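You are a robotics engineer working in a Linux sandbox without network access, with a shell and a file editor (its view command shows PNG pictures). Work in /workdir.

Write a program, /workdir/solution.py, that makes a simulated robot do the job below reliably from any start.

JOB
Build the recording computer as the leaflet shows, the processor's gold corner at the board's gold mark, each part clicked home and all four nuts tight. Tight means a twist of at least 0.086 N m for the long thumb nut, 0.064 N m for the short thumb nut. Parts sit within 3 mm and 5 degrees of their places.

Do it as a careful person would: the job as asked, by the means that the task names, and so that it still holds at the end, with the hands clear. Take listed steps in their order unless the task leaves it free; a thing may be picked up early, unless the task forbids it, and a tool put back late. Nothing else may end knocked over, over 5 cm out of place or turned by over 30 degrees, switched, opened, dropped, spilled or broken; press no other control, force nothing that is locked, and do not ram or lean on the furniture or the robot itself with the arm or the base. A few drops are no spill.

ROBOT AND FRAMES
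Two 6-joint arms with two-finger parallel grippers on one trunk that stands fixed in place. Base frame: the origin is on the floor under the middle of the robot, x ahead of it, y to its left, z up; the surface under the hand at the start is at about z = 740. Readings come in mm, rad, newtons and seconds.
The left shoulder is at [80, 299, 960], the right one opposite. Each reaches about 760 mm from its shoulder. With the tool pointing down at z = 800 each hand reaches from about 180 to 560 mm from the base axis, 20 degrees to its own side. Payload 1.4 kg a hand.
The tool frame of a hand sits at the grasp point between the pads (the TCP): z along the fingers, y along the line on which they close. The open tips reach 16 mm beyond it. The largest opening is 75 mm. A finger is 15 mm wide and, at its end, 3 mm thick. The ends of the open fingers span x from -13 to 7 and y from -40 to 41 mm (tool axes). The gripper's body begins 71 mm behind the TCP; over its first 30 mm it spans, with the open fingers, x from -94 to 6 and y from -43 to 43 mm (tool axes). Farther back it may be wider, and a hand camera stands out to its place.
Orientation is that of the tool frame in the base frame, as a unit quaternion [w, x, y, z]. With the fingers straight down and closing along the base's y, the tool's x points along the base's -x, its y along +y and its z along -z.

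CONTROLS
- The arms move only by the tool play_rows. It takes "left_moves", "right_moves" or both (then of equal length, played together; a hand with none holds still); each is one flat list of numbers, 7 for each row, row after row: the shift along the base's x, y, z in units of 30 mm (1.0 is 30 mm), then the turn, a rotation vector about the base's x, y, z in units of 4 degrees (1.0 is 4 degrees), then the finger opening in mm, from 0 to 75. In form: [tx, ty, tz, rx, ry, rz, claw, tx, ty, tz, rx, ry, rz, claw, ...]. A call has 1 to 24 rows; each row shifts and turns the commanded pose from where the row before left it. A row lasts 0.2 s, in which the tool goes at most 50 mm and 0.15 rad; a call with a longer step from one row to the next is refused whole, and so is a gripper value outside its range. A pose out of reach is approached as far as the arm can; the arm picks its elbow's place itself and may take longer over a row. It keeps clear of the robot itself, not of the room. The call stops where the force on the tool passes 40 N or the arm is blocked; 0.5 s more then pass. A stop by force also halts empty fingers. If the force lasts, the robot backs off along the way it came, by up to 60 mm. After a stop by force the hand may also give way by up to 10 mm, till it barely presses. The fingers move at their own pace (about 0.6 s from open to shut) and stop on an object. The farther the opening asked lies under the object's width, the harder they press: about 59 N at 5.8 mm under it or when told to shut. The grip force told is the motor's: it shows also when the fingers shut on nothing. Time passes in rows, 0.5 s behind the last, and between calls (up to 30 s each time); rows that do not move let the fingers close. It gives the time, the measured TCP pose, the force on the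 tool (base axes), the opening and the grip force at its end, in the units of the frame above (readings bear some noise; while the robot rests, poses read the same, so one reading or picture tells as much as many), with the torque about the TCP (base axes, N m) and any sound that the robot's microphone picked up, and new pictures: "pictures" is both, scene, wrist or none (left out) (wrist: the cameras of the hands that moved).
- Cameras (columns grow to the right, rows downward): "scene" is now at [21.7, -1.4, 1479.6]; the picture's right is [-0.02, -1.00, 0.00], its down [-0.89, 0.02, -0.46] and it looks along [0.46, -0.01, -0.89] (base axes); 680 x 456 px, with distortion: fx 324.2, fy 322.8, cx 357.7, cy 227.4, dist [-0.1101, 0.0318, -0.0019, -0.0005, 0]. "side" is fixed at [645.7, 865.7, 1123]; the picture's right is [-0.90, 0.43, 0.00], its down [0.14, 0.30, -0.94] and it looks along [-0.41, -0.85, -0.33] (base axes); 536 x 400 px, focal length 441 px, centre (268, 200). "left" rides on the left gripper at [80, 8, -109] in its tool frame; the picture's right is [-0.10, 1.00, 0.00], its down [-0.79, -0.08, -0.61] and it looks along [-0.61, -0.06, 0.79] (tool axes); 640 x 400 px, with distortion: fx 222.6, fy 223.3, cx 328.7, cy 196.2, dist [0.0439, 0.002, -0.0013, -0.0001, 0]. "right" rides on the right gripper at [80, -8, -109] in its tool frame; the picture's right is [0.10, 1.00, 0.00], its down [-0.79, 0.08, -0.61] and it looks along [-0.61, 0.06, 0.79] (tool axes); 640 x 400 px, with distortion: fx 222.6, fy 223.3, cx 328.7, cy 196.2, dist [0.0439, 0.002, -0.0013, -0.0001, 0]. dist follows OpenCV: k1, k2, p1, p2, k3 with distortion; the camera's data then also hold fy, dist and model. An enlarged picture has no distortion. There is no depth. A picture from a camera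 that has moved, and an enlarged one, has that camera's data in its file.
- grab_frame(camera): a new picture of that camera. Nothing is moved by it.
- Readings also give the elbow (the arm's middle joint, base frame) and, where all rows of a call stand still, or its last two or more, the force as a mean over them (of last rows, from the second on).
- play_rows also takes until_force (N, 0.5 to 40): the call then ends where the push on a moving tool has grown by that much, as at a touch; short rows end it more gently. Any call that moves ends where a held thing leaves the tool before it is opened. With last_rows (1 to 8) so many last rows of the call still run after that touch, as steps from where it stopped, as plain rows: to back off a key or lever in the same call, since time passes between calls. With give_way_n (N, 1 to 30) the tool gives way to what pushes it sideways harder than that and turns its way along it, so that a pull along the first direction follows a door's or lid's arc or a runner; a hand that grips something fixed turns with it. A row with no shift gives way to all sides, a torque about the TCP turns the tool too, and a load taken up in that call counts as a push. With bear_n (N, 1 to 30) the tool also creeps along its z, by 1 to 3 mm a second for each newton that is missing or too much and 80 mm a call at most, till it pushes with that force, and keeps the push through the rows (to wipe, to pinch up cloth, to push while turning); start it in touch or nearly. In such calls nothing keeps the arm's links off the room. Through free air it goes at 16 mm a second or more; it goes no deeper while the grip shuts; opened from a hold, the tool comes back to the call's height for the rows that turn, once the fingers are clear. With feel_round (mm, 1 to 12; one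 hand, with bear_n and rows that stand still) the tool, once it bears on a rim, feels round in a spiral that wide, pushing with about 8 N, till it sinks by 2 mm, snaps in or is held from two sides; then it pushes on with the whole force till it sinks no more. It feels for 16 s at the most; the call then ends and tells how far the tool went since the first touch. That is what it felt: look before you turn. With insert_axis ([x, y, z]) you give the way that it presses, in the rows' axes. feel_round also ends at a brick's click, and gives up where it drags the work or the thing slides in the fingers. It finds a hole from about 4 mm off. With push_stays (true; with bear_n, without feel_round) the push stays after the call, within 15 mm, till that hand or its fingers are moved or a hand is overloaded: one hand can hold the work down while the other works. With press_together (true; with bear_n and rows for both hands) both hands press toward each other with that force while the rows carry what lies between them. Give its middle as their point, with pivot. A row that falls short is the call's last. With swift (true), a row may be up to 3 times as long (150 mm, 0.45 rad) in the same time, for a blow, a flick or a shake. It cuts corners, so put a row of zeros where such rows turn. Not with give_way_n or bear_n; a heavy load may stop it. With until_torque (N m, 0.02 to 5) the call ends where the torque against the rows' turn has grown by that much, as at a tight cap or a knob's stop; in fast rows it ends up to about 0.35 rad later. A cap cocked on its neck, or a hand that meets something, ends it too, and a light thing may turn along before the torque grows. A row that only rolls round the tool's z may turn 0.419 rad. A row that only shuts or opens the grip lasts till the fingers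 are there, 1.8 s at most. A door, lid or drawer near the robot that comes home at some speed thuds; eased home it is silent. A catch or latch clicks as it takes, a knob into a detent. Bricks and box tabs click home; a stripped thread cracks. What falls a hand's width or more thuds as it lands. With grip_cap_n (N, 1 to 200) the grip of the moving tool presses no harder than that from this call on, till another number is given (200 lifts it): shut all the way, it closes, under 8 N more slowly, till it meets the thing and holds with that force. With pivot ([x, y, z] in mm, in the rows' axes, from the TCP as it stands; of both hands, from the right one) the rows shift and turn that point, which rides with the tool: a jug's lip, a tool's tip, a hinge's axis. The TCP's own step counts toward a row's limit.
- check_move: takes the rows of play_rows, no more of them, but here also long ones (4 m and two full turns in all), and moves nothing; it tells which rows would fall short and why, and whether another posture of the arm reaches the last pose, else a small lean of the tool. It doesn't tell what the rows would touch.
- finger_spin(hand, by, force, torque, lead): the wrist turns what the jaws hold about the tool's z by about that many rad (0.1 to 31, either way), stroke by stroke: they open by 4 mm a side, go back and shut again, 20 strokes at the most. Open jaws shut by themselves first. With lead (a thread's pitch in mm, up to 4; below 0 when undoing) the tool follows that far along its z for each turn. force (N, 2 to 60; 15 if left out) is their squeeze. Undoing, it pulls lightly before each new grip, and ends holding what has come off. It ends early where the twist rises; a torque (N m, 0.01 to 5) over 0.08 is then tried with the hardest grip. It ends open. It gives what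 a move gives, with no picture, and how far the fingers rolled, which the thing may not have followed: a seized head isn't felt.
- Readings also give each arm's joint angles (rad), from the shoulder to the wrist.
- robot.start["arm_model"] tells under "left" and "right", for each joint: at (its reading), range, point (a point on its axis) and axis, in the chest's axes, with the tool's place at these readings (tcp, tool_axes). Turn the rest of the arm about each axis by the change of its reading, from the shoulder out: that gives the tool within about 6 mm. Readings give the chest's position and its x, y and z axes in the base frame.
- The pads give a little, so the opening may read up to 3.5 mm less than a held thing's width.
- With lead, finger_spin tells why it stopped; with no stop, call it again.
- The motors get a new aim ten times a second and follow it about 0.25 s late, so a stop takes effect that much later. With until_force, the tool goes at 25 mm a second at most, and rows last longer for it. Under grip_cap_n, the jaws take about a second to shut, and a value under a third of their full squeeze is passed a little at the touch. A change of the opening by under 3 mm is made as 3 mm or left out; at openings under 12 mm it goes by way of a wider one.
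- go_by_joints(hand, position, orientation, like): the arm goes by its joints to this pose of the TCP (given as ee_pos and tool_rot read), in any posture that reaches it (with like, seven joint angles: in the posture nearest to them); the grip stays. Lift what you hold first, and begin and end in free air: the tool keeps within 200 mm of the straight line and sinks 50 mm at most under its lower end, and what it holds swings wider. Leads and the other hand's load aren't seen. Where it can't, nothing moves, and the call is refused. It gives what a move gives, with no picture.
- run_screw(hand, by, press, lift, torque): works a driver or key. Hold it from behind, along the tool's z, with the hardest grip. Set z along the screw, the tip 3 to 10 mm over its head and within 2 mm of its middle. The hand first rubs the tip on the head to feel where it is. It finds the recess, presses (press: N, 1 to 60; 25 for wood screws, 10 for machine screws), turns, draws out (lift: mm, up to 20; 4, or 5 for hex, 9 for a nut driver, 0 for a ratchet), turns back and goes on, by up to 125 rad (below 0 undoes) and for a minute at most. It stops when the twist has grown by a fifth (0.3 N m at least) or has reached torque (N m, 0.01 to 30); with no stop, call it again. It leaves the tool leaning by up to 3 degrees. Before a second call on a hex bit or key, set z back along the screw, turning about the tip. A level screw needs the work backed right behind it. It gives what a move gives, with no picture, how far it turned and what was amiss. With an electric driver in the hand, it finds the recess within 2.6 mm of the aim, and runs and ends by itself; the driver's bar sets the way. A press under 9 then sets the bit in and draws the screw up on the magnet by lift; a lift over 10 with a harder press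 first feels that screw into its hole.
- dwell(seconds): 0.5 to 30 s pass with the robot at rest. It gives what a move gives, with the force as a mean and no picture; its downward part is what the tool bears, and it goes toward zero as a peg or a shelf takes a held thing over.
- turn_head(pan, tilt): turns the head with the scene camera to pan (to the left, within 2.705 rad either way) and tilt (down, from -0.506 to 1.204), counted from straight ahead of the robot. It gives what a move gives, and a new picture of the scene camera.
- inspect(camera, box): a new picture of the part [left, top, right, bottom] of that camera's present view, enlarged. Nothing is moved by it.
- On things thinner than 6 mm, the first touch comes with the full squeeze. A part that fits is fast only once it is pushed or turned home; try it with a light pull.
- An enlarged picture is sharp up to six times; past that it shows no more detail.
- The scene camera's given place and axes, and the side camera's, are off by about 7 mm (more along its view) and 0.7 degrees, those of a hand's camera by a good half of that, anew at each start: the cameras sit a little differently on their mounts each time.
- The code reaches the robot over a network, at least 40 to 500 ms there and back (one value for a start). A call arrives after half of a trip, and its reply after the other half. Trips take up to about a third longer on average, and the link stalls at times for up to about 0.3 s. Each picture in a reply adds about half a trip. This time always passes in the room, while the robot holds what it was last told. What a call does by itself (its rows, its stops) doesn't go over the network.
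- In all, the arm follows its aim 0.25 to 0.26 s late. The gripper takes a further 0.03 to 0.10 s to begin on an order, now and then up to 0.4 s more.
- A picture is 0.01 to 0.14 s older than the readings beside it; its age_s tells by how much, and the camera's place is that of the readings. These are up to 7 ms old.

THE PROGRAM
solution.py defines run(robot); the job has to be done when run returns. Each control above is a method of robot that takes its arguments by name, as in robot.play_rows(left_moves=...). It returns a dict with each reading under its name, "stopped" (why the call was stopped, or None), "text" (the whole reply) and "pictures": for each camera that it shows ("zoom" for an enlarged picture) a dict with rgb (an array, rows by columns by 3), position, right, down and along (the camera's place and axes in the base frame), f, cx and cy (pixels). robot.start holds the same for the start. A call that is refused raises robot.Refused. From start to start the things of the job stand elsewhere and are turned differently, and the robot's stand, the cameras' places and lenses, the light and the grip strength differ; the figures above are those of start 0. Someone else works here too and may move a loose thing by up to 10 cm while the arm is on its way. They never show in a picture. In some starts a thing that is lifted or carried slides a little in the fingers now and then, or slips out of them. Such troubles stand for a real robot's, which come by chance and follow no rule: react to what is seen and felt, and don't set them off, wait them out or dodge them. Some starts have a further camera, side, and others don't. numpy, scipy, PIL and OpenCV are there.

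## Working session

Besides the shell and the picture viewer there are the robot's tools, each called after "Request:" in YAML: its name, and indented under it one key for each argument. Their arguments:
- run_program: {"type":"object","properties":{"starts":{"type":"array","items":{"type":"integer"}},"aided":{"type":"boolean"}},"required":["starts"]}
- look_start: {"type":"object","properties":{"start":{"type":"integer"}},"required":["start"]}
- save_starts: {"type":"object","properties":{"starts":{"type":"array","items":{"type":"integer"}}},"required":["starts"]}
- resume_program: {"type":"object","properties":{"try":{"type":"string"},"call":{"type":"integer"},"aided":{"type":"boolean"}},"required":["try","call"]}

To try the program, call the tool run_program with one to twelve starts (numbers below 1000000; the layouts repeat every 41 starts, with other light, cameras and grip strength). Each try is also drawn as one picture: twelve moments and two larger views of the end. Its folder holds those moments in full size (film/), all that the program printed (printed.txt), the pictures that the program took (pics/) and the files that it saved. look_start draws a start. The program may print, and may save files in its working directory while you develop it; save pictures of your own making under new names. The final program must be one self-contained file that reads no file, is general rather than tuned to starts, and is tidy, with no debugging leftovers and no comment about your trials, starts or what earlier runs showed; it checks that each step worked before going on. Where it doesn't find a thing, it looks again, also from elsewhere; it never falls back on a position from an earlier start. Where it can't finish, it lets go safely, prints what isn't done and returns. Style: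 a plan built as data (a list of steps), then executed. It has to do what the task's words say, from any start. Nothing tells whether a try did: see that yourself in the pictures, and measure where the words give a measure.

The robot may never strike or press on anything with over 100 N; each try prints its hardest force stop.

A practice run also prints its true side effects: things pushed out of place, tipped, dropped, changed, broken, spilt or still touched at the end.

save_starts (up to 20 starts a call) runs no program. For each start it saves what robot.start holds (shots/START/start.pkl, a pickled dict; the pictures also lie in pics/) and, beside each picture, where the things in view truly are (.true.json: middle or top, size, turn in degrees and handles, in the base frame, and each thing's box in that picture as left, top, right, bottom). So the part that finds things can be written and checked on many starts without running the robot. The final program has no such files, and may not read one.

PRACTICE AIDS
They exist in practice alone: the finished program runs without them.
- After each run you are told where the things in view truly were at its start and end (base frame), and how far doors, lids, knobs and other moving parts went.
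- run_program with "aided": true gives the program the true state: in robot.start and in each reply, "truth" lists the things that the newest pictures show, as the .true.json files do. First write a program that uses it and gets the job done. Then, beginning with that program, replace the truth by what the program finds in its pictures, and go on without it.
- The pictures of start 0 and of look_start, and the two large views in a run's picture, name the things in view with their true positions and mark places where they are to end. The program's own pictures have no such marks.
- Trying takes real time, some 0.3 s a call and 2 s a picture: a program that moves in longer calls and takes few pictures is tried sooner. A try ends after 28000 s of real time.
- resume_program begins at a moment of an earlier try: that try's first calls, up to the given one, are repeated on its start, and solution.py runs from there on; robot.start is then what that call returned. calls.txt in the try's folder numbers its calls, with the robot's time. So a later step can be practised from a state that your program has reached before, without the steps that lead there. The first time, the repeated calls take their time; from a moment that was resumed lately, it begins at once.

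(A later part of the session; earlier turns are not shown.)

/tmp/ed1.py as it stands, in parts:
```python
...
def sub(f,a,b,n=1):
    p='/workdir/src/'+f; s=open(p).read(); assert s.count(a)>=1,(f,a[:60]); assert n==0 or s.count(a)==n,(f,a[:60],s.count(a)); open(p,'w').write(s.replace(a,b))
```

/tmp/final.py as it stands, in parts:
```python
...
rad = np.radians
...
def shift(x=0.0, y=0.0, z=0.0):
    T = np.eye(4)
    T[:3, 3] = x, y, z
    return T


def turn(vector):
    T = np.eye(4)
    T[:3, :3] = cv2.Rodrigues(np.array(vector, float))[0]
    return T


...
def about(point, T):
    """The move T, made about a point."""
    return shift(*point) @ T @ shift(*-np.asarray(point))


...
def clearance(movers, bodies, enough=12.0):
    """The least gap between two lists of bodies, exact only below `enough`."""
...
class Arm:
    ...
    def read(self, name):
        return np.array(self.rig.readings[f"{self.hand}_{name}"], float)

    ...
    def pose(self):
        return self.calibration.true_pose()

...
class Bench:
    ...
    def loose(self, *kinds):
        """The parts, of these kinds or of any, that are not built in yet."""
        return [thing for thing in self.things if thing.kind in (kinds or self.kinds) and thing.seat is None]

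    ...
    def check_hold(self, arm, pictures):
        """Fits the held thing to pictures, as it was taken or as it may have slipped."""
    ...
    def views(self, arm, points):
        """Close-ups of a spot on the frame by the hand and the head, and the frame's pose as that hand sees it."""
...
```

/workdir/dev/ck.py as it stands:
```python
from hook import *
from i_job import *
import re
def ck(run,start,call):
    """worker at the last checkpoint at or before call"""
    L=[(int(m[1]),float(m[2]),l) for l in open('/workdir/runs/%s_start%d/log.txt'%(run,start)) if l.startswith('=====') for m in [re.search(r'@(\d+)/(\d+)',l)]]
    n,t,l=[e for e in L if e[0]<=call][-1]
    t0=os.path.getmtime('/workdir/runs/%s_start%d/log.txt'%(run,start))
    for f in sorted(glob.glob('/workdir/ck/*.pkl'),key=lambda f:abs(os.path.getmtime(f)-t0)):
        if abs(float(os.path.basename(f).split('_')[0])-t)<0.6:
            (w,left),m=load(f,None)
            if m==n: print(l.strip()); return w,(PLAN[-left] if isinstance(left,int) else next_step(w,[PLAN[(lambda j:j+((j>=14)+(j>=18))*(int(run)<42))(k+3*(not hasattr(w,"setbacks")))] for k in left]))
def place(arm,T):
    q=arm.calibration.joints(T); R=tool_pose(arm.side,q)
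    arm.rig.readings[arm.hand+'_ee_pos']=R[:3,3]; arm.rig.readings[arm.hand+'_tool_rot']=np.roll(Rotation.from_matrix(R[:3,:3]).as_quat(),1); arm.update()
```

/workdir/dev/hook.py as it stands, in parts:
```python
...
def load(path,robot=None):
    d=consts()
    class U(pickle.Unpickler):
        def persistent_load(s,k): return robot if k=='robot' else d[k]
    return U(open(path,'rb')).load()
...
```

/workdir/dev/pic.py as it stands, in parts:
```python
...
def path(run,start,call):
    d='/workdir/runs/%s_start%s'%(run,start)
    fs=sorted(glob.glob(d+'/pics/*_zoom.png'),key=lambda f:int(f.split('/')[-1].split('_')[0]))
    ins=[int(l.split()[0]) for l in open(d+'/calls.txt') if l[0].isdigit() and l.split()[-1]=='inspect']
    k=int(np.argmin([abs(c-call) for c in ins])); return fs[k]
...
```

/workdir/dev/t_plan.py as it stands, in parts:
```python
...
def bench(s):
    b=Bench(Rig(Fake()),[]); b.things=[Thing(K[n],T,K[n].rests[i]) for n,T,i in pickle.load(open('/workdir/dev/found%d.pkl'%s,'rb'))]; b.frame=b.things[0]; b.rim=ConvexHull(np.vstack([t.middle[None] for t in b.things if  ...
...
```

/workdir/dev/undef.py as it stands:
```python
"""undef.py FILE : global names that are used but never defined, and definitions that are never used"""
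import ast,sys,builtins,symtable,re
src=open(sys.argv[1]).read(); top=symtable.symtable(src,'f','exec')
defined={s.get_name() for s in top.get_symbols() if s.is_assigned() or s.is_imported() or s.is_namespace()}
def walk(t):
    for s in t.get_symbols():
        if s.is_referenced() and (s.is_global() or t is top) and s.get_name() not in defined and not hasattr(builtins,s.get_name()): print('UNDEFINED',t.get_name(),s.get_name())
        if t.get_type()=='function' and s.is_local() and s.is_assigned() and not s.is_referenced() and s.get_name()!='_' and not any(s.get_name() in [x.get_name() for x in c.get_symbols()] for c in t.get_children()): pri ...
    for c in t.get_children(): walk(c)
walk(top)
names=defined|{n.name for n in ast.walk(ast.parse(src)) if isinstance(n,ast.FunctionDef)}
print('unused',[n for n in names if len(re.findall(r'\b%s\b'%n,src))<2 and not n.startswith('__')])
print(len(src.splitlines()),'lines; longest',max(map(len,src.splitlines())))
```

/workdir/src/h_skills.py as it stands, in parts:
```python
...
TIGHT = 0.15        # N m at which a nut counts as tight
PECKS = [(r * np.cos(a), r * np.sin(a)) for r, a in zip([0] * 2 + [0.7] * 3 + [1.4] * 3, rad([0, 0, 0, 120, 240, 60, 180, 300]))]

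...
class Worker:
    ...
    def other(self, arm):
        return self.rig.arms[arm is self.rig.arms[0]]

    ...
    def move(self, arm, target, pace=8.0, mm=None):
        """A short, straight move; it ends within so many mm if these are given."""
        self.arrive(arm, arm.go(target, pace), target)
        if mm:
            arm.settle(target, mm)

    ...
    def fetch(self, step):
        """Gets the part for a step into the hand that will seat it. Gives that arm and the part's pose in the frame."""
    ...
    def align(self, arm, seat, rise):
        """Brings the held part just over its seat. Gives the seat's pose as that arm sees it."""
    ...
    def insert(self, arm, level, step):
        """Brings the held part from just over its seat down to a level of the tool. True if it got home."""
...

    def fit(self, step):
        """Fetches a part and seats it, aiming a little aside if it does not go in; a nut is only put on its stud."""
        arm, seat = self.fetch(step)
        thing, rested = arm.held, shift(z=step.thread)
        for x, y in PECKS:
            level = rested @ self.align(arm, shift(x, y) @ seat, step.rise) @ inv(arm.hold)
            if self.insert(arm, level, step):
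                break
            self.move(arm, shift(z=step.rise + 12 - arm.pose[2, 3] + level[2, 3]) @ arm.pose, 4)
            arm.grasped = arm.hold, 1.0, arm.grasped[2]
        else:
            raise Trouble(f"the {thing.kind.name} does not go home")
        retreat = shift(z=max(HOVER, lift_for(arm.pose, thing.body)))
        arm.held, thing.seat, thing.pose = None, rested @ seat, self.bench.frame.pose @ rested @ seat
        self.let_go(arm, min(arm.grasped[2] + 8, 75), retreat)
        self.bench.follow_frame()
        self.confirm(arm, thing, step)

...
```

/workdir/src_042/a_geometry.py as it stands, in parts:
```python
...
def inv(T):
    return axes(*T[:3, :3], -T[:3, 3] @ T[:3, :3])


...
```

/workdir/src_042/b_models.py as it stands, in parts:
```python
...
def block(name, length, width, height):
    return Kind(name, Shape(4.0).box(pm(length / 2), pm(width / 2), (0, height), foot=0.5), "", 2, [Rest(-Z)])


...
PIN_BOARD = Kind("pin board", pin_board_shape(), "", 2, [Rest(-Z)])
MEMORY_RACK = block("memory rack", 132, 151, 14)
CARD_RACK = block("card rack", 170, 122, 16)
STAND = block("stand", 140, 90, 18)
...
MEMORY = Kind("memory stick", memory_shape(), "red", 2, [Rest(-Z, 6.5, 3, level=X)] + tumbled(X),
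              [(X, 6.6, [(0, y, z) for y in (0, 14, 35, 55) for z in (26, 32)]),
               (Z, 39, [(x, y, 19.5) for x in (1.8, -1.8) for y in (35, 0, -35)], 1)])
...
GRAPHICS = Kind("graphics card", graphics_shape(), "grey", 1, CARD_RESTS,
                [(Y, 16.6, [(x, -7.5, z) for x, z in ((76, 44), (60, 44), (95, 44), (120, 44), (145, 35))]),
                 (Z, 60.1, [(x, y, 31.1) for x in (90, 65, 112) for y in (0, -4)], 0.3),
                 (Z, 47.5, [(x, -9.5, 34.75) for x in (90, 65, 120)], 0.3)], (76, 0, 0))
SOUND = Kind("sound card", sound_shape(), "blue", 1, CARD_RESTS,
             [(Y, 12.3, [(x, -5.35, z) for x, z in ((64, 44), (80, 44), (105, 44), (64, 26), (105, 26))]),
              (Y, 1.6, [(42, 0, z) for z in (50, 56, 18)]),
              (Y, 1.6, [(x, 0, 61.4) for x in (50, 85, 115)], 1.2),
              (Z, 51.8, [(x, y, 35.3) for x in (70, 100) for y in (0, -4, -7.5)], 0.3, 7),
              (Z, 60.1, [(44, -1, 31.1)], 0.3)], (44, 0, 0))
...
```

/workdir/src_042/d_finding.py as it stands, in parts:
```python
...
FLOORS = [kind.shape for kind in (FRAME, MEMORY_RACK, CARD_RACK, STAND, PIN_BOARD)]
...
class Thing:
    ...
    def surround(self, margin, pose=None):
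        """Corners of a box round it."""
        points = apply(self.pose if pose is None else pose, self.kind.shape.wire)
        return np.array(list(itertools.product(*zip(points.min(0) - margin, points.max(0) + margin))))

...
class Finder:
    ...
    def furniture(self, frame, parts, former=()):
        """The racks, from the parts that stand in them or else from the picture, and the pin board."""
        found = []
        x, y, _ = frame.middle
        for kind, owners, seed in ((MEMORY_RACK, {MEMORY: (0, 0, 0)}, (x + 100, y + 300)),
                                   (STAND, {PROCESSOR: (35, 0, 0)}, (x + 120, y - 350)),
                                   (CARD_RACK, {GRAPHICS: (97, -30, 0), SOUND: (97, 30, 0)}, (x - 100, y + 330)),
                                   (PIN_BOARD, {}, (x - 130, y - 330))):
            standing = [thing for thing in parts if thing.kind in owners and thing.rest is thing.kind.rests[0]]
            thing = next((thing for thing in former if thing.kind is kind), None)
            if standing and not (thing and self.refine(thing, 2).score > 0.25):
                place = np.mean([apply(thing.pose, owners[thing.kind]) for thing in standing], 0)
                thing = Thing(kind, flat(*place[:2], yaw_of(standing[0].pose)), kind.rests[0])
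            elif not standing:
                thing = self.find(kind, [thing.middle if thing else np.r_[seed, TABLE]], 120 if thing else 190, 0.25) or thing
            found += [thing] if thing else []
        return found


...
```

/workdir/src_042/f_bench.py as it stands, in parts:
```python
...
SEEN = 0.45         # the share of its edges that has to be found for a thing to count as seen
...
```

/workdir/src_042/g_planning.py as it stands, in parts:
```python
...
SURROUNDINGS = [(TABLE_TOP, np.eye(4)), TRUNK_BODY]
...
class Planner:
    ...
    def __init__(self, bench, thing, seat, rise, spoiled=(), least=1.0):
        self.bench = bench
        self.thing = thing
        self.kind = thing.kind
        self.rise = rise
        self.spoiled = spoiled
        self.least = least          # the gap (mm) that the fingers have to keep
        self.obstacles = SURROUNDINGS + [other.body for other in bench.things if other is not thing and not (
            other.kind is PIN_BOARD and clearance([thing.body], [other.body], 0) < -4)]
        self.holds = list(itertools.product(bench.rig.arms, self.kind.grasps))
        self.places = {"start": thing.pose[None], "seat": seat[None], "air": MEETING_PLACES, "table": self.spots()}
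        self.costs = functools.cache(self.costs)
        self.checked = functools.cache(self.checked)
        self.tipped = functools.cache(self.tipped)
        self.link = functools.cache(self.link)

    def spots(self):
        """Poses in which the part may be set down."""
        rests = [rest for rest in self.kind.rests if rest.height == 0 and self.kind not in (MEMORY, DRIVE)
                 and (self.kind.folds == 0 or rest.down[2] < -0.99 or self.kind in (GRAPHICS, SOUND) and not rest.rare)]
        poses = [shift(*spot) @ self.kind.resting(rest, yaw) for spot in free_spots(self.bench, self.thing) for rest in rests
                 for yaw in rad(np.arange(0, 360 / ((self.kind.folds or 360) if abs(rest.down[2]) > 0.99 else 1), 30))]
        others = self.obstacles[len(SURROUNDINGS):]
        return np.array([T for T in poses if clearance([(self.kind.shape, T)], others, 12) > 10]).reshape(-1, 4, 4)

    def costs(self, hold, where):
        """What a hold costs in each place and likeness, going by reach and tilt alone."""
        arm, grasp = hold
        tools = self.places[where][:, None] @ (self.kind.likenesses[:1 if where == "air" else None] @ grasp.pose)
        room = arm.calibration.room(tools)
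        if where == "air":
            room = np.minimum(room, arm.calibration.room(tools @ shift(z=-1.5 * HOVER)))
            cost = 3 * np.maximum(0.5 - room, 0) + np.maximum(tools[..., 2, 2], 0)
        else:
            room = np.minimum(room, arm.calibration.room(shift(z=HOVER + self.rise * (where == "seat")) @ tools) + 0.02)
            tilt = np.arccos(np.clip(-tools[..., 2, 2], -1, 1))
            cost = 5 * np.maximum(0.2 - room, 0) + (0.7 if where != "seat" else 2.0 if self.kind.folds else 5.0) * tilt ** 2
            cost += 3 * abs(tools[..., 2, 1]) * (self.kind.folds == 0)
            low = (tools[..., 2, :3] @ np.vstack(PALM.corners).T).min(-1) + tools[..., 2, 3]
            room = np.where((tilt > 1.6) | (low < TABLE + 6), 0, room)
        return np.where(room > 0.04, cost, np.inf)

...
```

View /workdir/v/s.png

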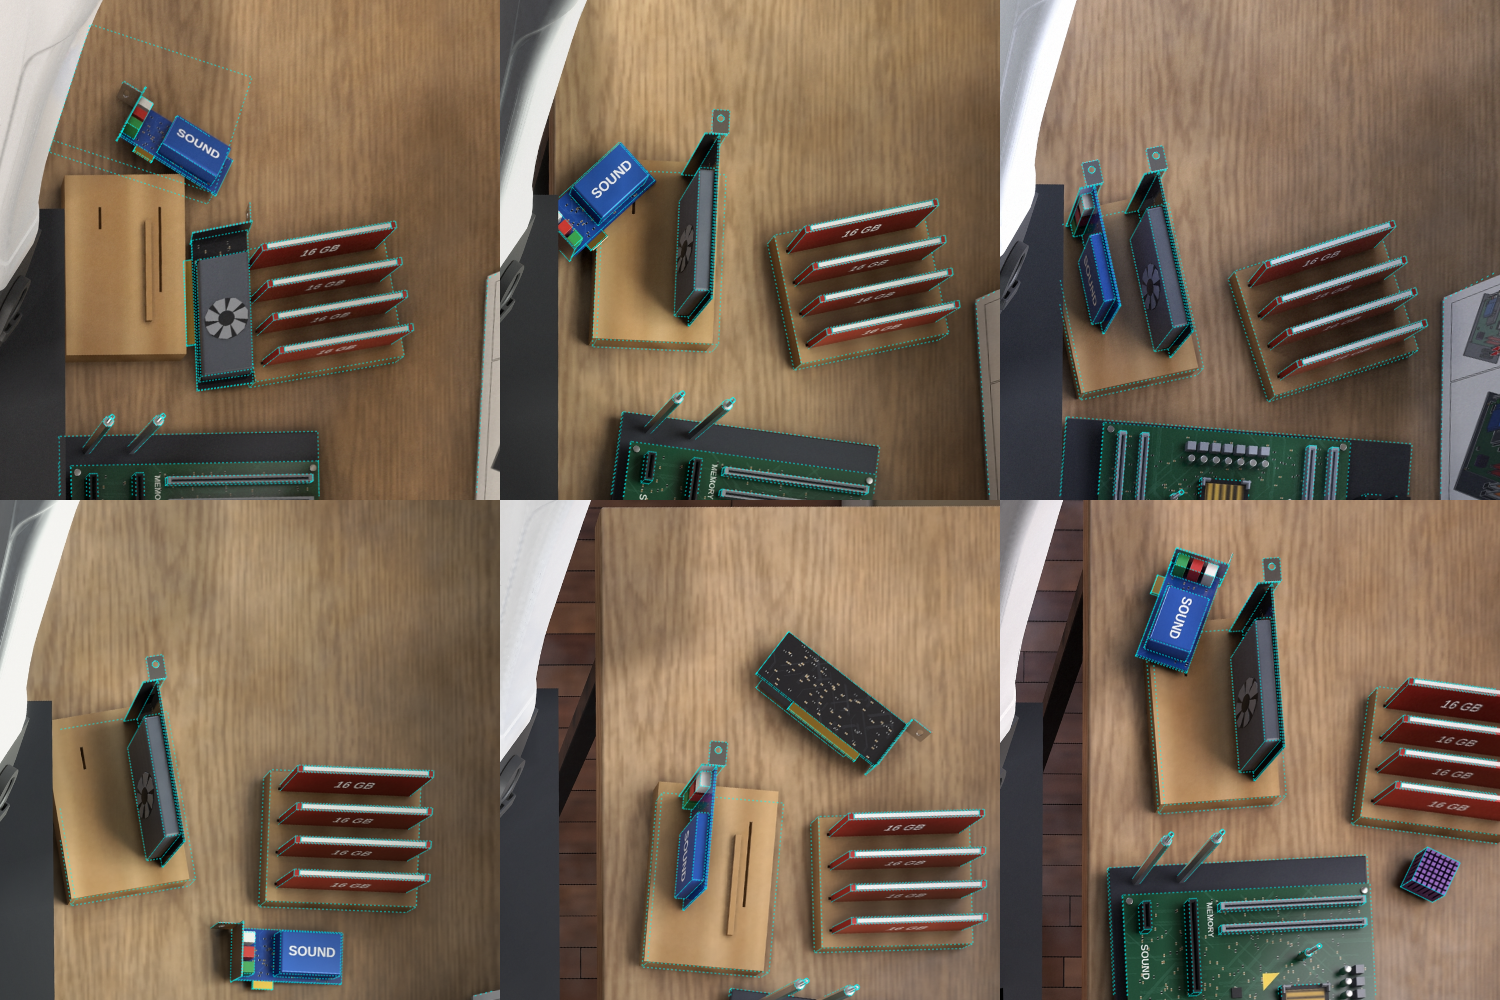

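```bash
cd /workdir; cat /tmp/ed1.py; python - <<'E'
exec(open('/tmp/ed1.py').read())
sub('b_models.py','block("card rack", 170, 122, 16)','block("card rack", 180, 120, 16)')
sub('d_finding.py','{GRAPHICS: (97, -30, 0), SOUND: (97, 30, 0)}','{GRAPHICS: (92, -30, 0), SOUND: (92, 30, 0)}')
sub('g_planning.py','''        self.obstacles = SURROUNDINGS + [other.body for other in bench.things if other is not thing and not (
            other.kind is PIN_BOARD and clearance([thing.body], [other.body], 0) < -4)]
''','''        self.obstacles = SURROUNDINGS + [other.body for other in bench.things if self.heeds(other)]
''')
sub('g_planning.py','''    def spots(self):
''','''    def heeds(self, other):
        """Whether a thing is an obstacle: the pin that the part is on is none, nor at a pinch a rack that was only guessed."""
        pinned = other.kind is PIN_BOARD and clearance([self.thing.body], [other.body], 0) < -4
        guessed = other.kind.shape in FLOORS[1:] and 0 < other.score < SEEN
        return other is not self.thing and not pinned and not (guessed and self.least < 0)

    def spots(self):
''')
sub('g_planning.py','''            cost += 3 * abs(tools[..., 2, 1]) * (self.kind.folds == 0)
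''','''            cost += 3 * abs(tools[..., 2, 1]) * (self.kind.folds == 0)
            cost += 60 * np.maximum(tilt - 0.6, 0) ** 2 * (where == "seat" and self.kind is MEMORY)
''')
sub('h_skills.py','''    def fit(self, step):
        """Fetches a part and seats it, aiming a little aside if it does not go in; a nut is only put on its stud."""
        arm, seat = self.fetch(step)
        thing, rested = arm.held, shift(z=step.thread)
        for x, y in PECKS:
            level = rested @ self.align(arm, shift(x, y) @ seat, step.rise) @ inv(arm.hold)
            if self.insert(arm, level, step):
                break
            self.move(arm, shift(z=step.rise + 12 - arm.pose[2, 3] + level[2, 3]) @ arm.pose, 4)
            arm.grasped = arm.hold, 1.0, arm.grasped[2]
        else:
''','''    def hint(self, arm):
        """A stick that has caught on one end of its slot has tipped towards the other. Gives the shift that this asks for."""
        before = arm.hold
        self.bench.check_hold(arm, self.bench.views(arm, arm.held.surround(6))[0])
        tipped = np.degrees(inv(self.bench.frame.pose) @ arm.pose @ (arm.hold - before))[1, 2]
        LOG("  hint %.1f" % tipped)
        return np.clip(0.6 * tipped, -1.4, 1.4) * (abs(tipped) > 0.9) * Y

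    def fit(self, step):
        """Fetches a part and seats it, aiming a little aside if it does not go in; a nut is only put on its stud."""
        arm, seat = self.fetch(step)
        thing, rested, centre, hint = arm.held, shift(z=step.thread), np.zeros(3), np.zeros(3)
        for peck in PECKS:
            aim = centre if hint.any() else centre + peck
            level = rested @ self.align(arm, shift(*aim) @ seat, step.rise) @ inv(arm.hold)
            if self.insert(arm, level, step):
                break
            self.move(arm, shift(z=step.rise + 12 - arm.pose[2, 3] + level[2, 3]) @ arm.pose, 4)
            arm.grasped, self.attempt = (arm.hold, 1.0, arm.grasped[2]), (arm, level)
            hint = self.hint(arm) if step.kind is MEMORY else hint
            centre = aim + hint if hint.any() else centre
        else:
''')
sub('h_skills.py','PECKS = [(r * np.cos(a), r * np.sin(a)) for','PECKS = [(r * np.cos(a), r * np.sin(a), 0) for')
E
cd dev; python t_survey.py 042:114 2>&1 | tail -3; python - <<'E'
import pickle,numpy as np
for n,T,r in pickle.load(open('found32.pkl','rb')):
    if 'rack' in n or 'pin' in n: print(n,T[:3,3].round())
E
python t_r.py 042 114 866 | cut -c1-200
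```

```text
import re
def sub(f,a,b,n=1):
    p='/workdir/src/'+f; s=open(p).read(); assert s.count(a)>=1,(f,a[:60]); assert n==0 or s.count(a)==n,(f,a[:60],s.count(a)); open(p,'w').write(s.replace(a,b))
114 53s ['short nut', 'short nut'] leaflet 0.00 yaw-3, drive 0.53 yaw65/-115.0, drive 0.46 yaw65/-115.0, long nut 0.81, long nut 0.65 ERR(252,86/0 at [ 498. -245.  757.]), pin board 0.29
memory rack [450. 397. 740.]
card rack [255. 436. 740.]
pin board [ 243. -284.  740.]
===== click in the sound card @866/1590 cpu437
[297.12 557.97 756.94] least 1 NONE inf None 0 74 5s
[297.12 557.97 756.94] least -2 L25 La47 Ra45 R30 6.8 [np.float64(0.3), np.float64(0.5), np.float64(0.2), np.float64(1.2)] 56 84 5s
```

```bash
cd /workdir; cat build.py; cat src/devlog.py; cat src/header.txt; sed -n '1,80p' dev/hook.py
```

```text
"""python build.py dev|final"""
import sys,glob,re
if sys.argv[1]=='dev':
    import shutil,time,os
    d='/workdir/snap/%d'%time.time(); shutil.copytree('/workdir/src',d,ignore=shutil.ignore_patterns('__pycache__'))
    open('/workdir/solution.py','w').write("import sys; sys.path.insert(0,'%s')\nfrom i_job import *\n"%d)
else:
    parts=[]
    for f in sorted(glob.glob('/workdir/src/[a-i]_*.py')):
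        lines=[]
        for l in open(f).read().split('\n'):
            if re.match(r'from [a-i]_\w+ import \*',l) or l.endswith('# dev') or re.match(r'\s*(LOG|SHOT|MARK)\(',l): continue
            lines.append(l.replace('# final: ',''))
        parts.append('\n'.join(lines).strip('\n'))
    head=open('/workdir/src/header.txt').read()
    open(sys.argv[2] if len(sys.argv)>2 else '/workdir/solution.py','w').write(head+'\n\n\n'.join(parts)+'\n')
"""dev only: logging hooks, stripped by the build"""
import os,sys,time,numpy as np
sys.path.insert(0,'/workdir/dev')
inrun='/runs/' in os.getcwd()
state={'n':0,'rig':None,'truth':{}}
def LOG(*a):
    if inrun:
        r=state['rig']; np.set_printoptions(precision=1,suppress=True,linewidth=200)
        a=[str(x).replace('np.float64','') for x in a if x is not None and not (isinstance(x,str) and not x)]
        with open('log.txt','a') as f: f.write(' '.join(a+(['@%d/%.0f cpu%.0f'%(r.robot.n,r.readings['time'],time.process_time())] if r and not a[0].startswith('  ') else []))+'\n')
def ST(A,B):
    from a_geometry import step_to
    s=step_to(A,B); return '[%.1f %.1f %.1f|%.1f %.1f %.1f]'%tuple(np.r_[np.degrees(s[:3]),s[3:]])
def SHOT(picture,bodies,name):
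    if inrun and picture is not None:
        import hook,cv2
        r=state['rig']; state['n']+=1
        cv2.imwrite('o%04d_%d%s.jpg'%(r.robot.n,state['n']%10,name),hook.draw(picture,bodies)[...,::-1],[cv2.IMWRITE_JPEG_QUALITY,85])
def MARK(job,name):
    if inrun:
        import hook; hook.checkpoint(job,state['rig']); LOG('=====',name); state['step']=name
def RESUME(robot,make,plan):
    import hook
    spy=hook.Spy(robot); got=hook.restore(spy)
    worker,left=(got[0],[plan[k+3*(not hasattr(got[0],'setbacks'))] for k in got[1]]) if got else (make(spy),list(plan))
    state['rig']=worker.rig
    return worker,left
def PLAYED(arm,rows,reply):
    if inrun:
        with open('plays.txt','a') as f: f.write('%d %.0f %s r%d %s F%s w%.1f\n'%(arm.rig.robot.n,arm.rig.readings['time'],arm.hand[0],rows,ST(arm.command,arm.reading),np.round(arm.read('force')).astype(int).tolist(),arm.width))
def DUMP(name,*objects):
    if inrun:
        import hook,cv2,copy
        def small(o):
            if hasattr(o,'rgb') and hasattr(o,'screens'):
                o=copy.copy(o); o.cache={}; o.rgb=cv2.imencode('.png',o.rgb)[1]
            return o
        hook.dump([small(o) for o in objects],'d%04d_%s.pkl'%(state['rig'].robot.n,name))
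DROPS={'p':0.0,'done':set()}
def DROP(arm,commands):
    """dev: lets a part fall on its first carry, by chance"""
    import random
    if not inrun or not arm.held or id(arm.held) in DROPS['done'] or len(commands)<12: return False
    DROPS['done'].add(id(arm.held)); key=state.get('step')
    rnd=random.Random(os.getcwd()+str(key))
    if key in DROPS['done'] or rnd.random()>DROPS['p']: DROPS['done'].add(key); return False
    DROPS['done'].add(key); k=rnd.randint(3,min(14,len(commands)*6//10))
    arm.play(commands[:k]); LOG('DROP',arm.held.kind.name,k,arm.held.middle); arm.play(commands[k:k+1],min(arm.width+14,75)); arm.play([arm.command],75); arm.grip(0)
    return True
def OVERTIME(rig): return rig.readings['time']>state.get('limit',3600)
__all__=['LOG','ST','SHOT','MARK','RESUME','PLAYED','DUMP','DROP','OVERTIME']
"""Builds the recording computer with two arms.

The head's camera surveys the table. The hands' cameras find their own poses from the grain of the table and the
board, which corrects the arms' readings, and they find the parts by fitting their shapes to the edges in close-ups.
A planner picks the arm and the grasps for each part. PLAN, at the end, lists the steps in the leaflet's order.
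"""
"""dev helpers: checkpoints, logging"""
import sys; sys.path.append('/workdir/src')
import sys,os,time,pickle,copyreg,hashlib; sys.path.insert(0,'/workdir/dev')
import numpy as np, cv2
cv2.setNumThreads(1)
np.set_printoptions(precision=2,suppress=True,linewidth=170)
import b_models as M
class Spy:
    def __init__(s,robot,n=0): s.r=robot; s.n=n; s.start=robot.start; s.Refused=robot.Refused; s.truth=robot.start.get('truth'); s.t=robot.start.get('time')
    def __getattr__(s,k):
        if k.startswith('__'): raise AttributeError(k)
        def f(**a):
            s.n+=1; r=getattr(s.r,k)(**a)
            if r.get('truth'):
                s.truth=r['truth']
                with open('truth.txt','a') as f: f.write('%d %s\n'%(s.n,'; '.join('%s %s y%s t%s'%(t['name'],t.get('centre'),t.get('yaw'),t.get('tilt')) for t in s.truth)))
            x=[l for l in r['text'].split('\n') if not l.startswith(('left_','right_','left joints','right joints','chest','head','time','truth','stops so far','Picture','picture','zoom'))]
            if x and k=='play_rows':
                with open('texts.txt','a') as f: f.write('%d %s\n'%(s.n,' | '.join(x)[:400]))
            s.t=r.get('time',s.t); s.last=r
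            return r
        return f
def consts():
    d={}
    for k,v in vars(M).items():
        if isinstance(v,(M.Kind,M.Shape)): d[k]=v
        if isinstance(v,M.Kind):
            for i,r in enumerate(v.rests): d['%s.%d'%(k,i)]=r
            d[k+'.shape']=v.shape
    return d
def dump(obj,path):
    ids={id(v):k for k,v in consts().items()}
    class P(pickle.Pickler):
        def persistent_id(s,o): return 'robot' if isinstance(o,Spy) else ids.get(id(o))
    with open(path,'wb') as f: P(f).dump(obj)
def load(path,robot=None):
    d=consts()
    class U(pickle.Unpickler):
        def persistent_load(s,k): return robot if k=='robot' else d[k]
    return U(open(path,'rb')).load()
import glob
def key(r): return '_'.join('%.1f'%v for v in np.r_[r['time'],r['left_ee_pos'],r['right_ee_pos']])
os.makedirs('/workdir/ck',exist_ok=True)
def checkpoint(obj,rig,name=''):
    r=rig.call('dwell',seconds=0.5); dump((obj,rig.robot.n),'/workdir/ck/%s.pkl'%key(r))
def restore(robot):
    if not robot.start.get('time'): return None
    v=lambda k:np.array(k.split('_'),float); me=v(key(robot.start))
    d,f=min((np.linalg.norm(v(os.path.basename(f)[:-4])-me)-1e-5*(os.path.getmtime(f)-time.time()),f) for f in glob.glob('/workdir/ck/*.pkl'))
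    if d>2: print('restore off by',d)
    obj,robot.n=load(f,robot); return obj
src=open('/workdir/dev/meas.py').read()
from c_vision import *
exec(src[src.index('def draw'):src.index('def shows')])
count=[0]
def shot(picture,bodies,name,**k):
    count[0]+=1; cv2.imwrite('o%03d_%s.jpg'%(count[0],name),draw(picture,bodies,**k)[...,::-1])
```

```bash
cd /workdir/dev; grep -H "TROUBLE" ../runs/042_start*/log.txt | grep -v "start83\|start114" | sed 's/.*start//; s/\/log.txt:TROUBLE//' | cut -c1-120; python - <<'E'
from ck import *
import h_skills
w,step=ck('042',83,542); b=w.bench; arm=w.rig.arms[0]
t=b.loose(MEMORY)[0]; arm.held=t
seat=b.frame.pose@step.seat
arm.hold=inv(arm.pose)@seat
def ch(a,p): a.hold=inv(a.pose)@about(seat[:3,3],turn(Y*rad(3.4)))@seat
b.check_hold=ch; b.views=lambda a,p:([],None)
h=w.hint(arm); print(h, b.frame.pose[:3,:3]@h)
c=np.zeros(3); print([ (c+p).round(1) for p in h_skills.PECKS][:4], shift(*(c+h))[:3,3])
E
cd ..; python build.py final /tmp/final.py; python dev/undef.py /tmp/final.py | grep -v unused; python - <<'E'
import ast,collections
t=ast.parse(open('/tmp/final.py').read()); c=collections.Counter()
for n in t.body:
    if isinstance(n,(ast.FunctionDef,ast.ClassDef)): c[n.name]+=1
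    if isinstance(n,ast.Assign):
        for x in ast.walk(n.targets[0]):
            if isinstance(x,ast.Name): c[x.id]+=1
print([k for k,v in c.items() if v>1])
E
grep -n "LOG\|SHOT\|DUMP\|dev\b\|ST(" /tmp/final.py | head; sed -n 1,30p /tmp/final.py; wc -l /tmp/final.py
```

```text
107 Trouble the processor needs another grasp @86/384 cpu300
107 Astray the processor was not caught @105/434 cpu326
107 Trouble the processor sits askew @204/630 cpu447
107 Astray the fan is not as it was seen @545/1300 cpu514
110 Astray the heat sink is not as it was seen @114/210 cpu103
110 Trouble the long nut needs another grasp @197/361 cpu155
110 Trouble the long nut needs another grasp @356/710 cpu189
110 Trouble the long nut cannot be brought to its place as it lies @356/710 cpu197
112 Trouble the short nut does not go home @1295/2148 cpu249
87 Astray the heat sink is not as it was seen @111/194 cpu91
89 Astray the frame has moved @1396/2479 cpu333
96 Astray the processor has left the hand @86/154 cpu50
96 Astray the processor is not as it was seen @109/205 cpu123
96 Trouble the sound card does not go home @1358/2184 cpu344
===== click in memory stick 2 @542/969 cpu125
[0.  1.4 0. ] [ 1.39 -0.18  0.  ]
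[array([0., 0., 0.]), array([0., 0., 0.]), array([0.7, 0. , 0. ]), array([-0.3,  0.6,  0. ])] [0.  1.4 0. ]
2889 lines; longest 139
[]
"""Builds the recording computer with two arms.

The head's camera surveys the table. The hands' cameras find their own poses from the grain of the table and the
board, which corrects the arms' readings, and they find the parts by fitting their shapes to the edges in close-ups.
A planner picks the arm and the grasps for each part. PLAN, at the end, lists the steps in the leaflet's order.
"""
import contextlib
import copy
import functools
import itertools
import math
import re
from collections import Counter
from dataclasses import dataclass, replace

import cv2
import numpy as np
from scipy.sparse.csgraph import dijkstra
from scipy.spatial import ConvexHull
from scipy.spatial.transform import Rotation

TABLE = 740.0
HANDS = {"left": -1, "right": 1}
X, Y, Z = np.eye(3)
PI = np.pi
rad = np.radians
norm = np.linalg.norm
cv2.setNumThreads(1)


2889 /tmp/final.py
```

```bash
cd /workdir/dev; awk '/===== click in the sound/,/===== screw on short/' ../runs/042_start96/log.txt | grep -E "route|lower|TROUBLE|press (9|28)|snap|hold|miss" | cut -c1-135 | head -64
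```

```text
route 10.1 ['l1', 'la49', 'ra60', 'r60'] @1076/1772 cpu317
  hold 0.69 0.70 [-0.1 -0.2 -0.6|-0.5 -1.1 0.4] [-0.1 -0.2 -0.6|-0.5 -1.1 0.4]
  hold 0.71 0.73 [-0.5 0.3 -0.3|0.9 1.0 -0.0] [-0.5 -3.1 -0.3|-5.9 1.0 -1.9]
  hold 0.78 0.78 [-0.3 2.4 -0.0|6.4 0.5 -0.9] [-0.3 2.5 0.0|6.5 0.5 -0.9]
  miss 13.10 [-2.8 0.0 -0.5|2.4 -8.1 20.2]
  hold 0.76 0.77 [-0.5 2.4 0.0|6.1 0.7 -0.5] [-0.3 1.9 -0.2|6.1 0.5 -0.1]
  miss 0.82 [-0.2 0.1 0.3|-0.6 -0.6 -0.7]
 lower h 7.5 F [-0.7 -1.4  1.4] [-0.5  0.3 -0.3] [0.2 0.0 0.3|-0.4 -0.0 7.5] @1131/1863 cpu324
 lower h 6.6 F [-0.4 -1.2  1. ] [-0.4  1.   0. ] [0.3 0.0 0.4|-0.6 0.2 6.6] @1132/1864 cpu324
  press 9 [0.4 2.9 5.4] [5.2 0.4 0.2] [-1.1 -0.0 -0.7|0.1 -4.2 0.3]
  press 28 [-4.7  3.6 26.8] [ 3.7 -2.3  0.1] [-3.8 0.8 -1.6|-6.4 -11.8 -17.8]
  hold 0.79 0.77 [0.1 -3.1 -0.3|-5.7 -0.2 0.2] [0.1 -3.5 -0.3|-6.4 -0.1 -0.0]
  miss 11.91 [3.0 -0.2 0.3|-0.2 1.7 29.1]
  hold 0.77 0.77 [-0.0 -3.1 -0.1|-6.6 -0.0 -0.7] [-0.0 -3.2 -0.2|-6.8 0.0 -0.8]
  miss 0.70 [0.1 0.2 -0.1|-0.5 0.3 0.8]
 lower h 6.5 F [-0.4 -0.2  1.4] [-0.6  0.4 -0.2] [0.0 -0.2 0.3|-0.7 -0.3 6.5] @1163/1906 cpu327
 lower h 6.0 F [-2.6 -4.7  1. ] [-0.5  0.4  0.2] [0.2 -0.1 0.1|-0.8 0.6 6.0] @1164/1907 cpu327
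  press 9 [2.9 2.8 7.7] [5.3 0.9 0. ] [-1.3 0.4 -0.6|-1.2 -3.3 -0.7]
  press 28 [ 1.1  7.2 29.8] [-2.7  1.1  0.3] [-3.6 1.0 -1.6|-7.3 -11.1 -18.1]
  hold 0.80 0.78 [0.1 -2.8 -0.3|-5.1 -0.1 0.1] [0.1 -3.0 -0.2|-5.6 -0.1 -0.0]
  miss 12.31 [2.5 0.2 0.4|-2.3 3.0 30.0]
  hold 0.75 0.76 [-0.0 -2.3 0.1|-5.1 0.0 -0.5] [-0.0 -3.3 -0.3|-6.1 0.3 -0.4]
  miss 0.78 [-0.6 0.3 -0.1|0.1 -0.8 -0.7]
 lower h 6.6 F [ 0.1 -1.1  1.3] [-0.5  0.3 -0.7] [-0.1 0.1 0.2|-1.0 -0.4 6.6] @1196/1950 cpu330
 lower h 6.1 F [-3.1 -2.   1.2] [-0.1  0.2 -0.2] [0.1 0.3 0.3|-0.7 -0.5 6.1] @1197/1951 cpu330
  press 9 [-3.5  0.1  5.9] [ 3.9  0.1 -0.3] [-0.7 -0.0 -0.6|-0.7 -4.6 -1.4]
  press 28 [-2.1  5.9 27.2] [ 4.  -0.4  1.3] [-3.2 0.7 -1.3|-6.9 -11.0 -17.9]
  hold 0.76 0.76 [-0.1 -1.8 0.2|-4.1 0.0 -0.6] [0.2 -2.3 -0.3|-4.0 -0.2 -0.1]
  miss 11.83 [1.6 0.1 0.1|-0.9 0.5 29.1]
  hold 0.74 0.75 [-0.0 -1.9 0.0|-4.2 0.0 -0.8] [0.0 -2.0 -0.1|-4.3 0.0 -0.8]
  miss 1.16 [0.2 -0.0 -0.4|0.4 -0.6 -0.5]
 lower h 5.7 F [-4.7 -4.7  1.9] [-0.3 -0.3 -0.1] [0.1 0.1 0.1|-1.2 -0.4 5.7] @1227/1993 cpu332
 lower h 5.4 F [-3. -4.  1.] [ 0.2 -0.7  0.5] [0.0 0.4 0.2|-2.1 0.3 5.4] @1228/1994 cpu332
  press 9 [3.1 3.  9.8] [-4.5 -0.1  0.6] [-1.2 0.6 -0.4|-2.0 -3.1 -1.8]
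  press 28 [-3.2  0.1 27.2] [ 7.1 -0.1 -0.1] [-3.8 1.5 -1.2|-7.2 -11.5 -18.1]
  hold 0.80 0.78 [0.2 -2.8 -0.2|-5.1 -0.2 -0.5] [0.1 -2.9 0.0|-5.2 -0.3 -0.5]
  miss 12.27 [2.5 -0.0 0.4|-0.4 1.5 30.1]
  hold 0.79 0.79 [0.1 -2.8 0.1|-5.2 -0.4 -0.6] [0.1 -2.9 0.1|-5.2 -0.3 -0.6]
  miss 1.66 [-0.4 0.4 -0.5|1.1 -0.5 0.1]
 lower h 5.4 F [-4.1 -3.9  2.1] [-0.6  0.5 -0.3] [0.3 -0.0 0.0|-0.3 0.3 5.4] @1255/2033 cpu335
 lower h 5.7 F [-2.1 -1.7  2. ] [-0.5  0.7 -0.2] [0.2 -0.0 0.0|-0.3 0.3 5.7] @1256/2034 cpu335
  press 9 [-3.9 -3.9  8.1] [5.6 0.2 0.5] [-1.1 -0.2 -0.4|-0.3 -4.1 -2.6]
  press 28 [-3.8 -0.9 27.8] [ 7.1 -0.5  0.7] [-3.9 0.5 -1.1|-5.9 -11.5 -19.0]
  hold 0.50 0.78 [-0.1 1.2 -0.1|1.3 0.1 0.6] [0.1 -3.1 -0.1|-6.4 -0.1 -1.6] SLIP
  miss 13.21 [2.8 -0.1 0.7|-3.8 3.9 31.1]
  hold 0.78 0.78 [-0.0 0.1 -0.2|0.1 0.2 -0.2] [0.0 0.0 -0.2|0.0 0.2 -0.2]
  miss 1.66 [0.2 0.0 -0.3|1.5 0.1 0.9]
 lower h 7.3 F [-1.1 -0.3  0.8] [-0.8  0.3  0.2] [0.4 -0.0 0.3|-1.0 1.1 7.3] @1287/2076 cpu338
 lower h 6.5 F [0.1 0.5 1. ] [-0.5  0.2  0. ] [0.4 0.0 0.2|-1.3 1.0 6.5] @1288/2078 cpu338
  press 9 [2.8 4.8 7.4] [ 2.2  2.1 -1.3] [-1.1 0.4 -0.2|-1.8 -2.5 -1.4]
  press 28 [-5.1  1.8 27.1] [6.8 0.1 0.4] [-3.8 1.0 -1.2|-6.5 -11.3 -18.6]
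  hold 0.48 0.77 [-0.1 -0.2 -0.0|-1.5 0.1 -0.7] [0.1 -2.8 0.3|-6.1 -0.3 -1.9] SLIP
  miss 13.50 [2.8 0.1 0.4|-2.0 3.0 33.0]
  hold 0.76 0.76 [-0.4 0.7 0.2|0.4 0.4 -0.2] [-0.1 -0.1 0.0|-0.1 0.3 0.1]
  miss 1.32 [-0.9 0.3 0.2|0.0 -1.2 -0.0]
 lower h 6.6 F [ 0.2 -1.1  1.1] [-0.2  0.1 -0.1] [0.0 0.3 -0.1|-0.6 -0.4 6.6] @1315/2116 cpu341
 lower h 6.3 F [ 0.4 -0.6  2.4] [ 0.1  0.4 -0.3] [0.1 0.2 -0.0|-0.6 -0.3 6.3] @1316/2117 cpu341
  press 9 [-3.6 -3.2  7.8] [ 5.5  1.  -0.5] [-1.3 0.3 -0.5|-1.2 -5.1 -1.6]
  press 28 [-3.7  1.3 27. ] [7.6 0.1 0.7] [-4.1 0.8 -1.2|-5.4 -12.5 -17.7]
  hold 0.75 0.77 [0.1 -2.3 -0.3|-4.6 0.1 -2.1] [0.1 -3.0 -0.2|-5.2 -0.0 -1.8]
  miss 11.95 [1.9 0.0 0.2|-0.5 0.8 29.4]
  hold 0.77 0.77 [-0.1 -2.3 0.1|-4.8 0.0 -1.9] [-0.1 -2.3 0.1|-4.8 0.0 -1.9]
  miss 1.08 [0.0 0.5 -0.3|-0.1 0.9 0.7]
 lower h 5.9 F [1.3 1.3 0.9] [ 0.1 -0.1 -0.3] [0.4 0.4 0.0|-0.1 0.1 5.9] @1347/2159 cpu344
```

```bash
cd /workdir/dev; awk '/===== screw on short/,/===== bring the bays/' ../runs/042_start112/log.txt | grep -E "=====|route|lower|TROUBLE|on stud" | cut -c1-135 | head -44; grep -B6 -A3 "frame has moved" ../runs/042_start89/log.txt | cut -c1-150
```

```text
===== screw on short nut 1 @915/1529 cpu185
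route 2.1 ['r0', 'r0', 'l0', 'l0'] @915/1529 cpu193
 lower h -1.2 F [-2.2 -0.4  0.4] [ 0.8 -0.2 -0.2] [0.1 0.1 0.4|0.6 -0.3 -1.2] @975/1628 cpu204
  on stud [0.5 0.1 0.8|-0.2 -1.1 2.7]
===== screw on short nut 2 @1069/1839 cpu211
route 2.1 ['r0', 'r0', 'l0', 'l0'] @1069/1839 cpu218
 lower h 3.5 F [-1.8  0.3  0.1] [0.6 0.1 0. ] [0.2 -0.1 -0.1|0.1 0.6 3.5] @1126/1937 cpu228
 lower h -1.2 F [-1.6 -2.8  5.7] [-0.4  0.1  0.2] [-0.8 1.2 0.5|-4.3 -3.3 -1.2] @1131/1948 cpu228
  on stud [-1.0 1.1 0.3|-5.6 -5.4 3.6]
 lower h 3.5 F [ 0.9 -0.3  3.4] [-0.4  0.8  0.2] [-0.1 -0.2 0.1|0.2 0.9 3.5] @1147/1963 cpu231
 lower h 2.0 F [-0.6 -2.7 16.3] [-0.2  0.6  0.1] [0.3 -0.3 -0.2|0.3 1.8 2.0] @1152/1974 cpu231
 lower h 3.5 F [-1.7  0.   0.6] [ 0.  -0.1 -0.1] [-0.4 0.1 0.0|-0.7 1.6 3.5] @1168/1990 cpu233
 lower h 2.9 F [ 0.1 -1.2  6.3] [-0.9  0.5 -0.2] [-0.3 0.3 0.3|-1.0 0.1 2.9] @1173/2001 cpu233
 lower h 3.8 F [-0.5  0.3  1.3] [ 0.2 -0.1  0. ] [-0.1 -0.3 0.0|0.2 0.1 3.8] @1188/2016 cpu235
 lower h -1.6 F [-1.1  1.5  2.8] [-0.2 -0.2 -0.1] [-0.1 -1.0 -0.3|4.5 0.3 -1.6] @1193/2026 cpu235
  on stud [-0.1 -1.3 -0.0|7.0 1.3 3.1]
 lower h 3.4 F [-1.5  1.1  1.5] [-0.2  0.  -0.1] [-0.0 0.1 0.0|-0.9 -0.6 3.4] @1212/2045 cpu239
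 lower h -1.1 F [ 2.  -0.8  3.4] [0.1 0.3 0.3] [-0.2 1.2 0.4|-5.3 -0.9 -1.1] @1217/2056 cpu239
  on stud [-0.1 1.1 0.3|-6.7 -0.5 3.4]
 lower h 3.5 F [ 0.9 -1.   1. ] [0.2 0.5 0.6] [0.3 -0.0 -0.4|-0.7 1.0 3.5] @1244/2081 cpu242
 lower h -1.7 F [-1.7  0.2  4.1] [-0.3  0.3  0.1] [-0.5 -0.8 -0.6|4.4 -0.5 -1.7] @1249/2092 cpu242
  on stud [-0.5 -1.1 -0.6|7.2 -1.4 3.1]
 lower h 3.8 F [-2.3  0.5  2.3] [0.3 0.  0. ] [0.1 -0.4 0.3|-0.0 0.3 3.8] @1265/2107 cpu245
 lower h -1.0 F [ 3.7 -3.   4.5] [-0.2  0.8 -0.4] [-1.3 -1.4 -0.3|3.8 -5.8 -1.0] @1270/2119 cpu245
  on stud [-1.5 -1.6 -0.4|5.5 -6.3 3.5]
 lower h 3.8 F [-0.4 -0.7  1.3] [0.1 0.  0.1] [0.5 0.0 -0.1|-0.2 0.9 3.8] @1287/2134 cpu248
 lower h -1.5 F [-0.6 -2.2 -2.3] [-0.6 -0.3 -0.1] [-2.2 1.0 -0.2|-4.8 -5.5 -1.5] @1291/2144 cpu248
  on stud [-2.3 1.1 -0.4|-8.5 -9.2 2.4]
TROUBLE Trouble the short nut does not go home @1295/2148 cpu249
route 0.0 ['l3', 'l0'] @1295/2148 cpu255
 lower h 3.7 F [-0.5 -1.   0.8] [0.4 0.3 0.1] [0.4 0.2 0.0|-1.6 1.3 3.7] @1309/2167 cpu257
 lower h -0.7 F [-5.1  0.4 -0.1] [-0.3  0.2 -0.1] [-0.2 1.5 0.4|-5.5 0.2 -0.7] @1314/2179 cpu257
  on stud [-0.0 1.7 15.4|-6.8 -1.3 3.3]
 lower h 3.6 F [-0.7  0.4  1.1] [0.3 0.1 0.3] [0.2 0.0 0.2|-1.4 -0.1 3.6] @1335/2198 cpu261
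 lower h -1.0 F [ 3.1 -1.1 -1.3] [ 0.   0.3 -0.1] [-0.2 0.2 0.2|-0.3 -1.6 -1.0] @1340/2209 cpu261
  on stud [0.3 0.3 15.1|0.3 -1.5 2.9]
===== bring the bays into easy reach @1435/2422 cpu267
 travel right 42 [580.  111.2 886.6] tilt 75 @1390/2467 cpu332
  look right 2.5 8 0 False [0.0 0.0 0.0|0.0 0.0 0.0]
  look right 2.5 8 full 0 False [0.0 0.0 0.0|0.0 0.0 0.0]
  look right 2.5 40 0 False [0.0 0.0 0.0|0.0 0.0 0.0]
  look right 2.5 40 full 0 False [0.0 0.0 0.0|0.0 0.0 0.0]
  views 0.00 [0.0 0.0 0.0|0.0 0.0 0.0]
TROUBLE Astray the frame has moved @1396/2479 cpu333
 travel right 52 [ 215. -560. 1000.] tilt 9 @1396/2479 cpu333
  brink 0.72 238.0
survey [('card rack', (0.58))] missing [] @1421/2493 cpu338
```

```bash
cd /workdir; rm -rf src_043; cp -r src src_043; python build.py dev; D=$(grep -o "/workdir/snap/[0-9]*" solution.py); python build.py final $D/final_job.py; cat > solution.py <<E
import os, sys; sys.path.insert(0,'$D')
if os.getcwd().endswith(('start123','start143')):
    from final_job import run
else:
    from i_job import *
E
cat solution.py; df -h /workdir | tail -1
```

```text
import os, sys; sys.path.insert(0,'/workdir/snap/1798174074')
if os.getcwd().endswith(('start123','start143')):
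    from final_job import run
else:
    from i_job import *
/dev/vda        252G   47G   35G  58% /
```

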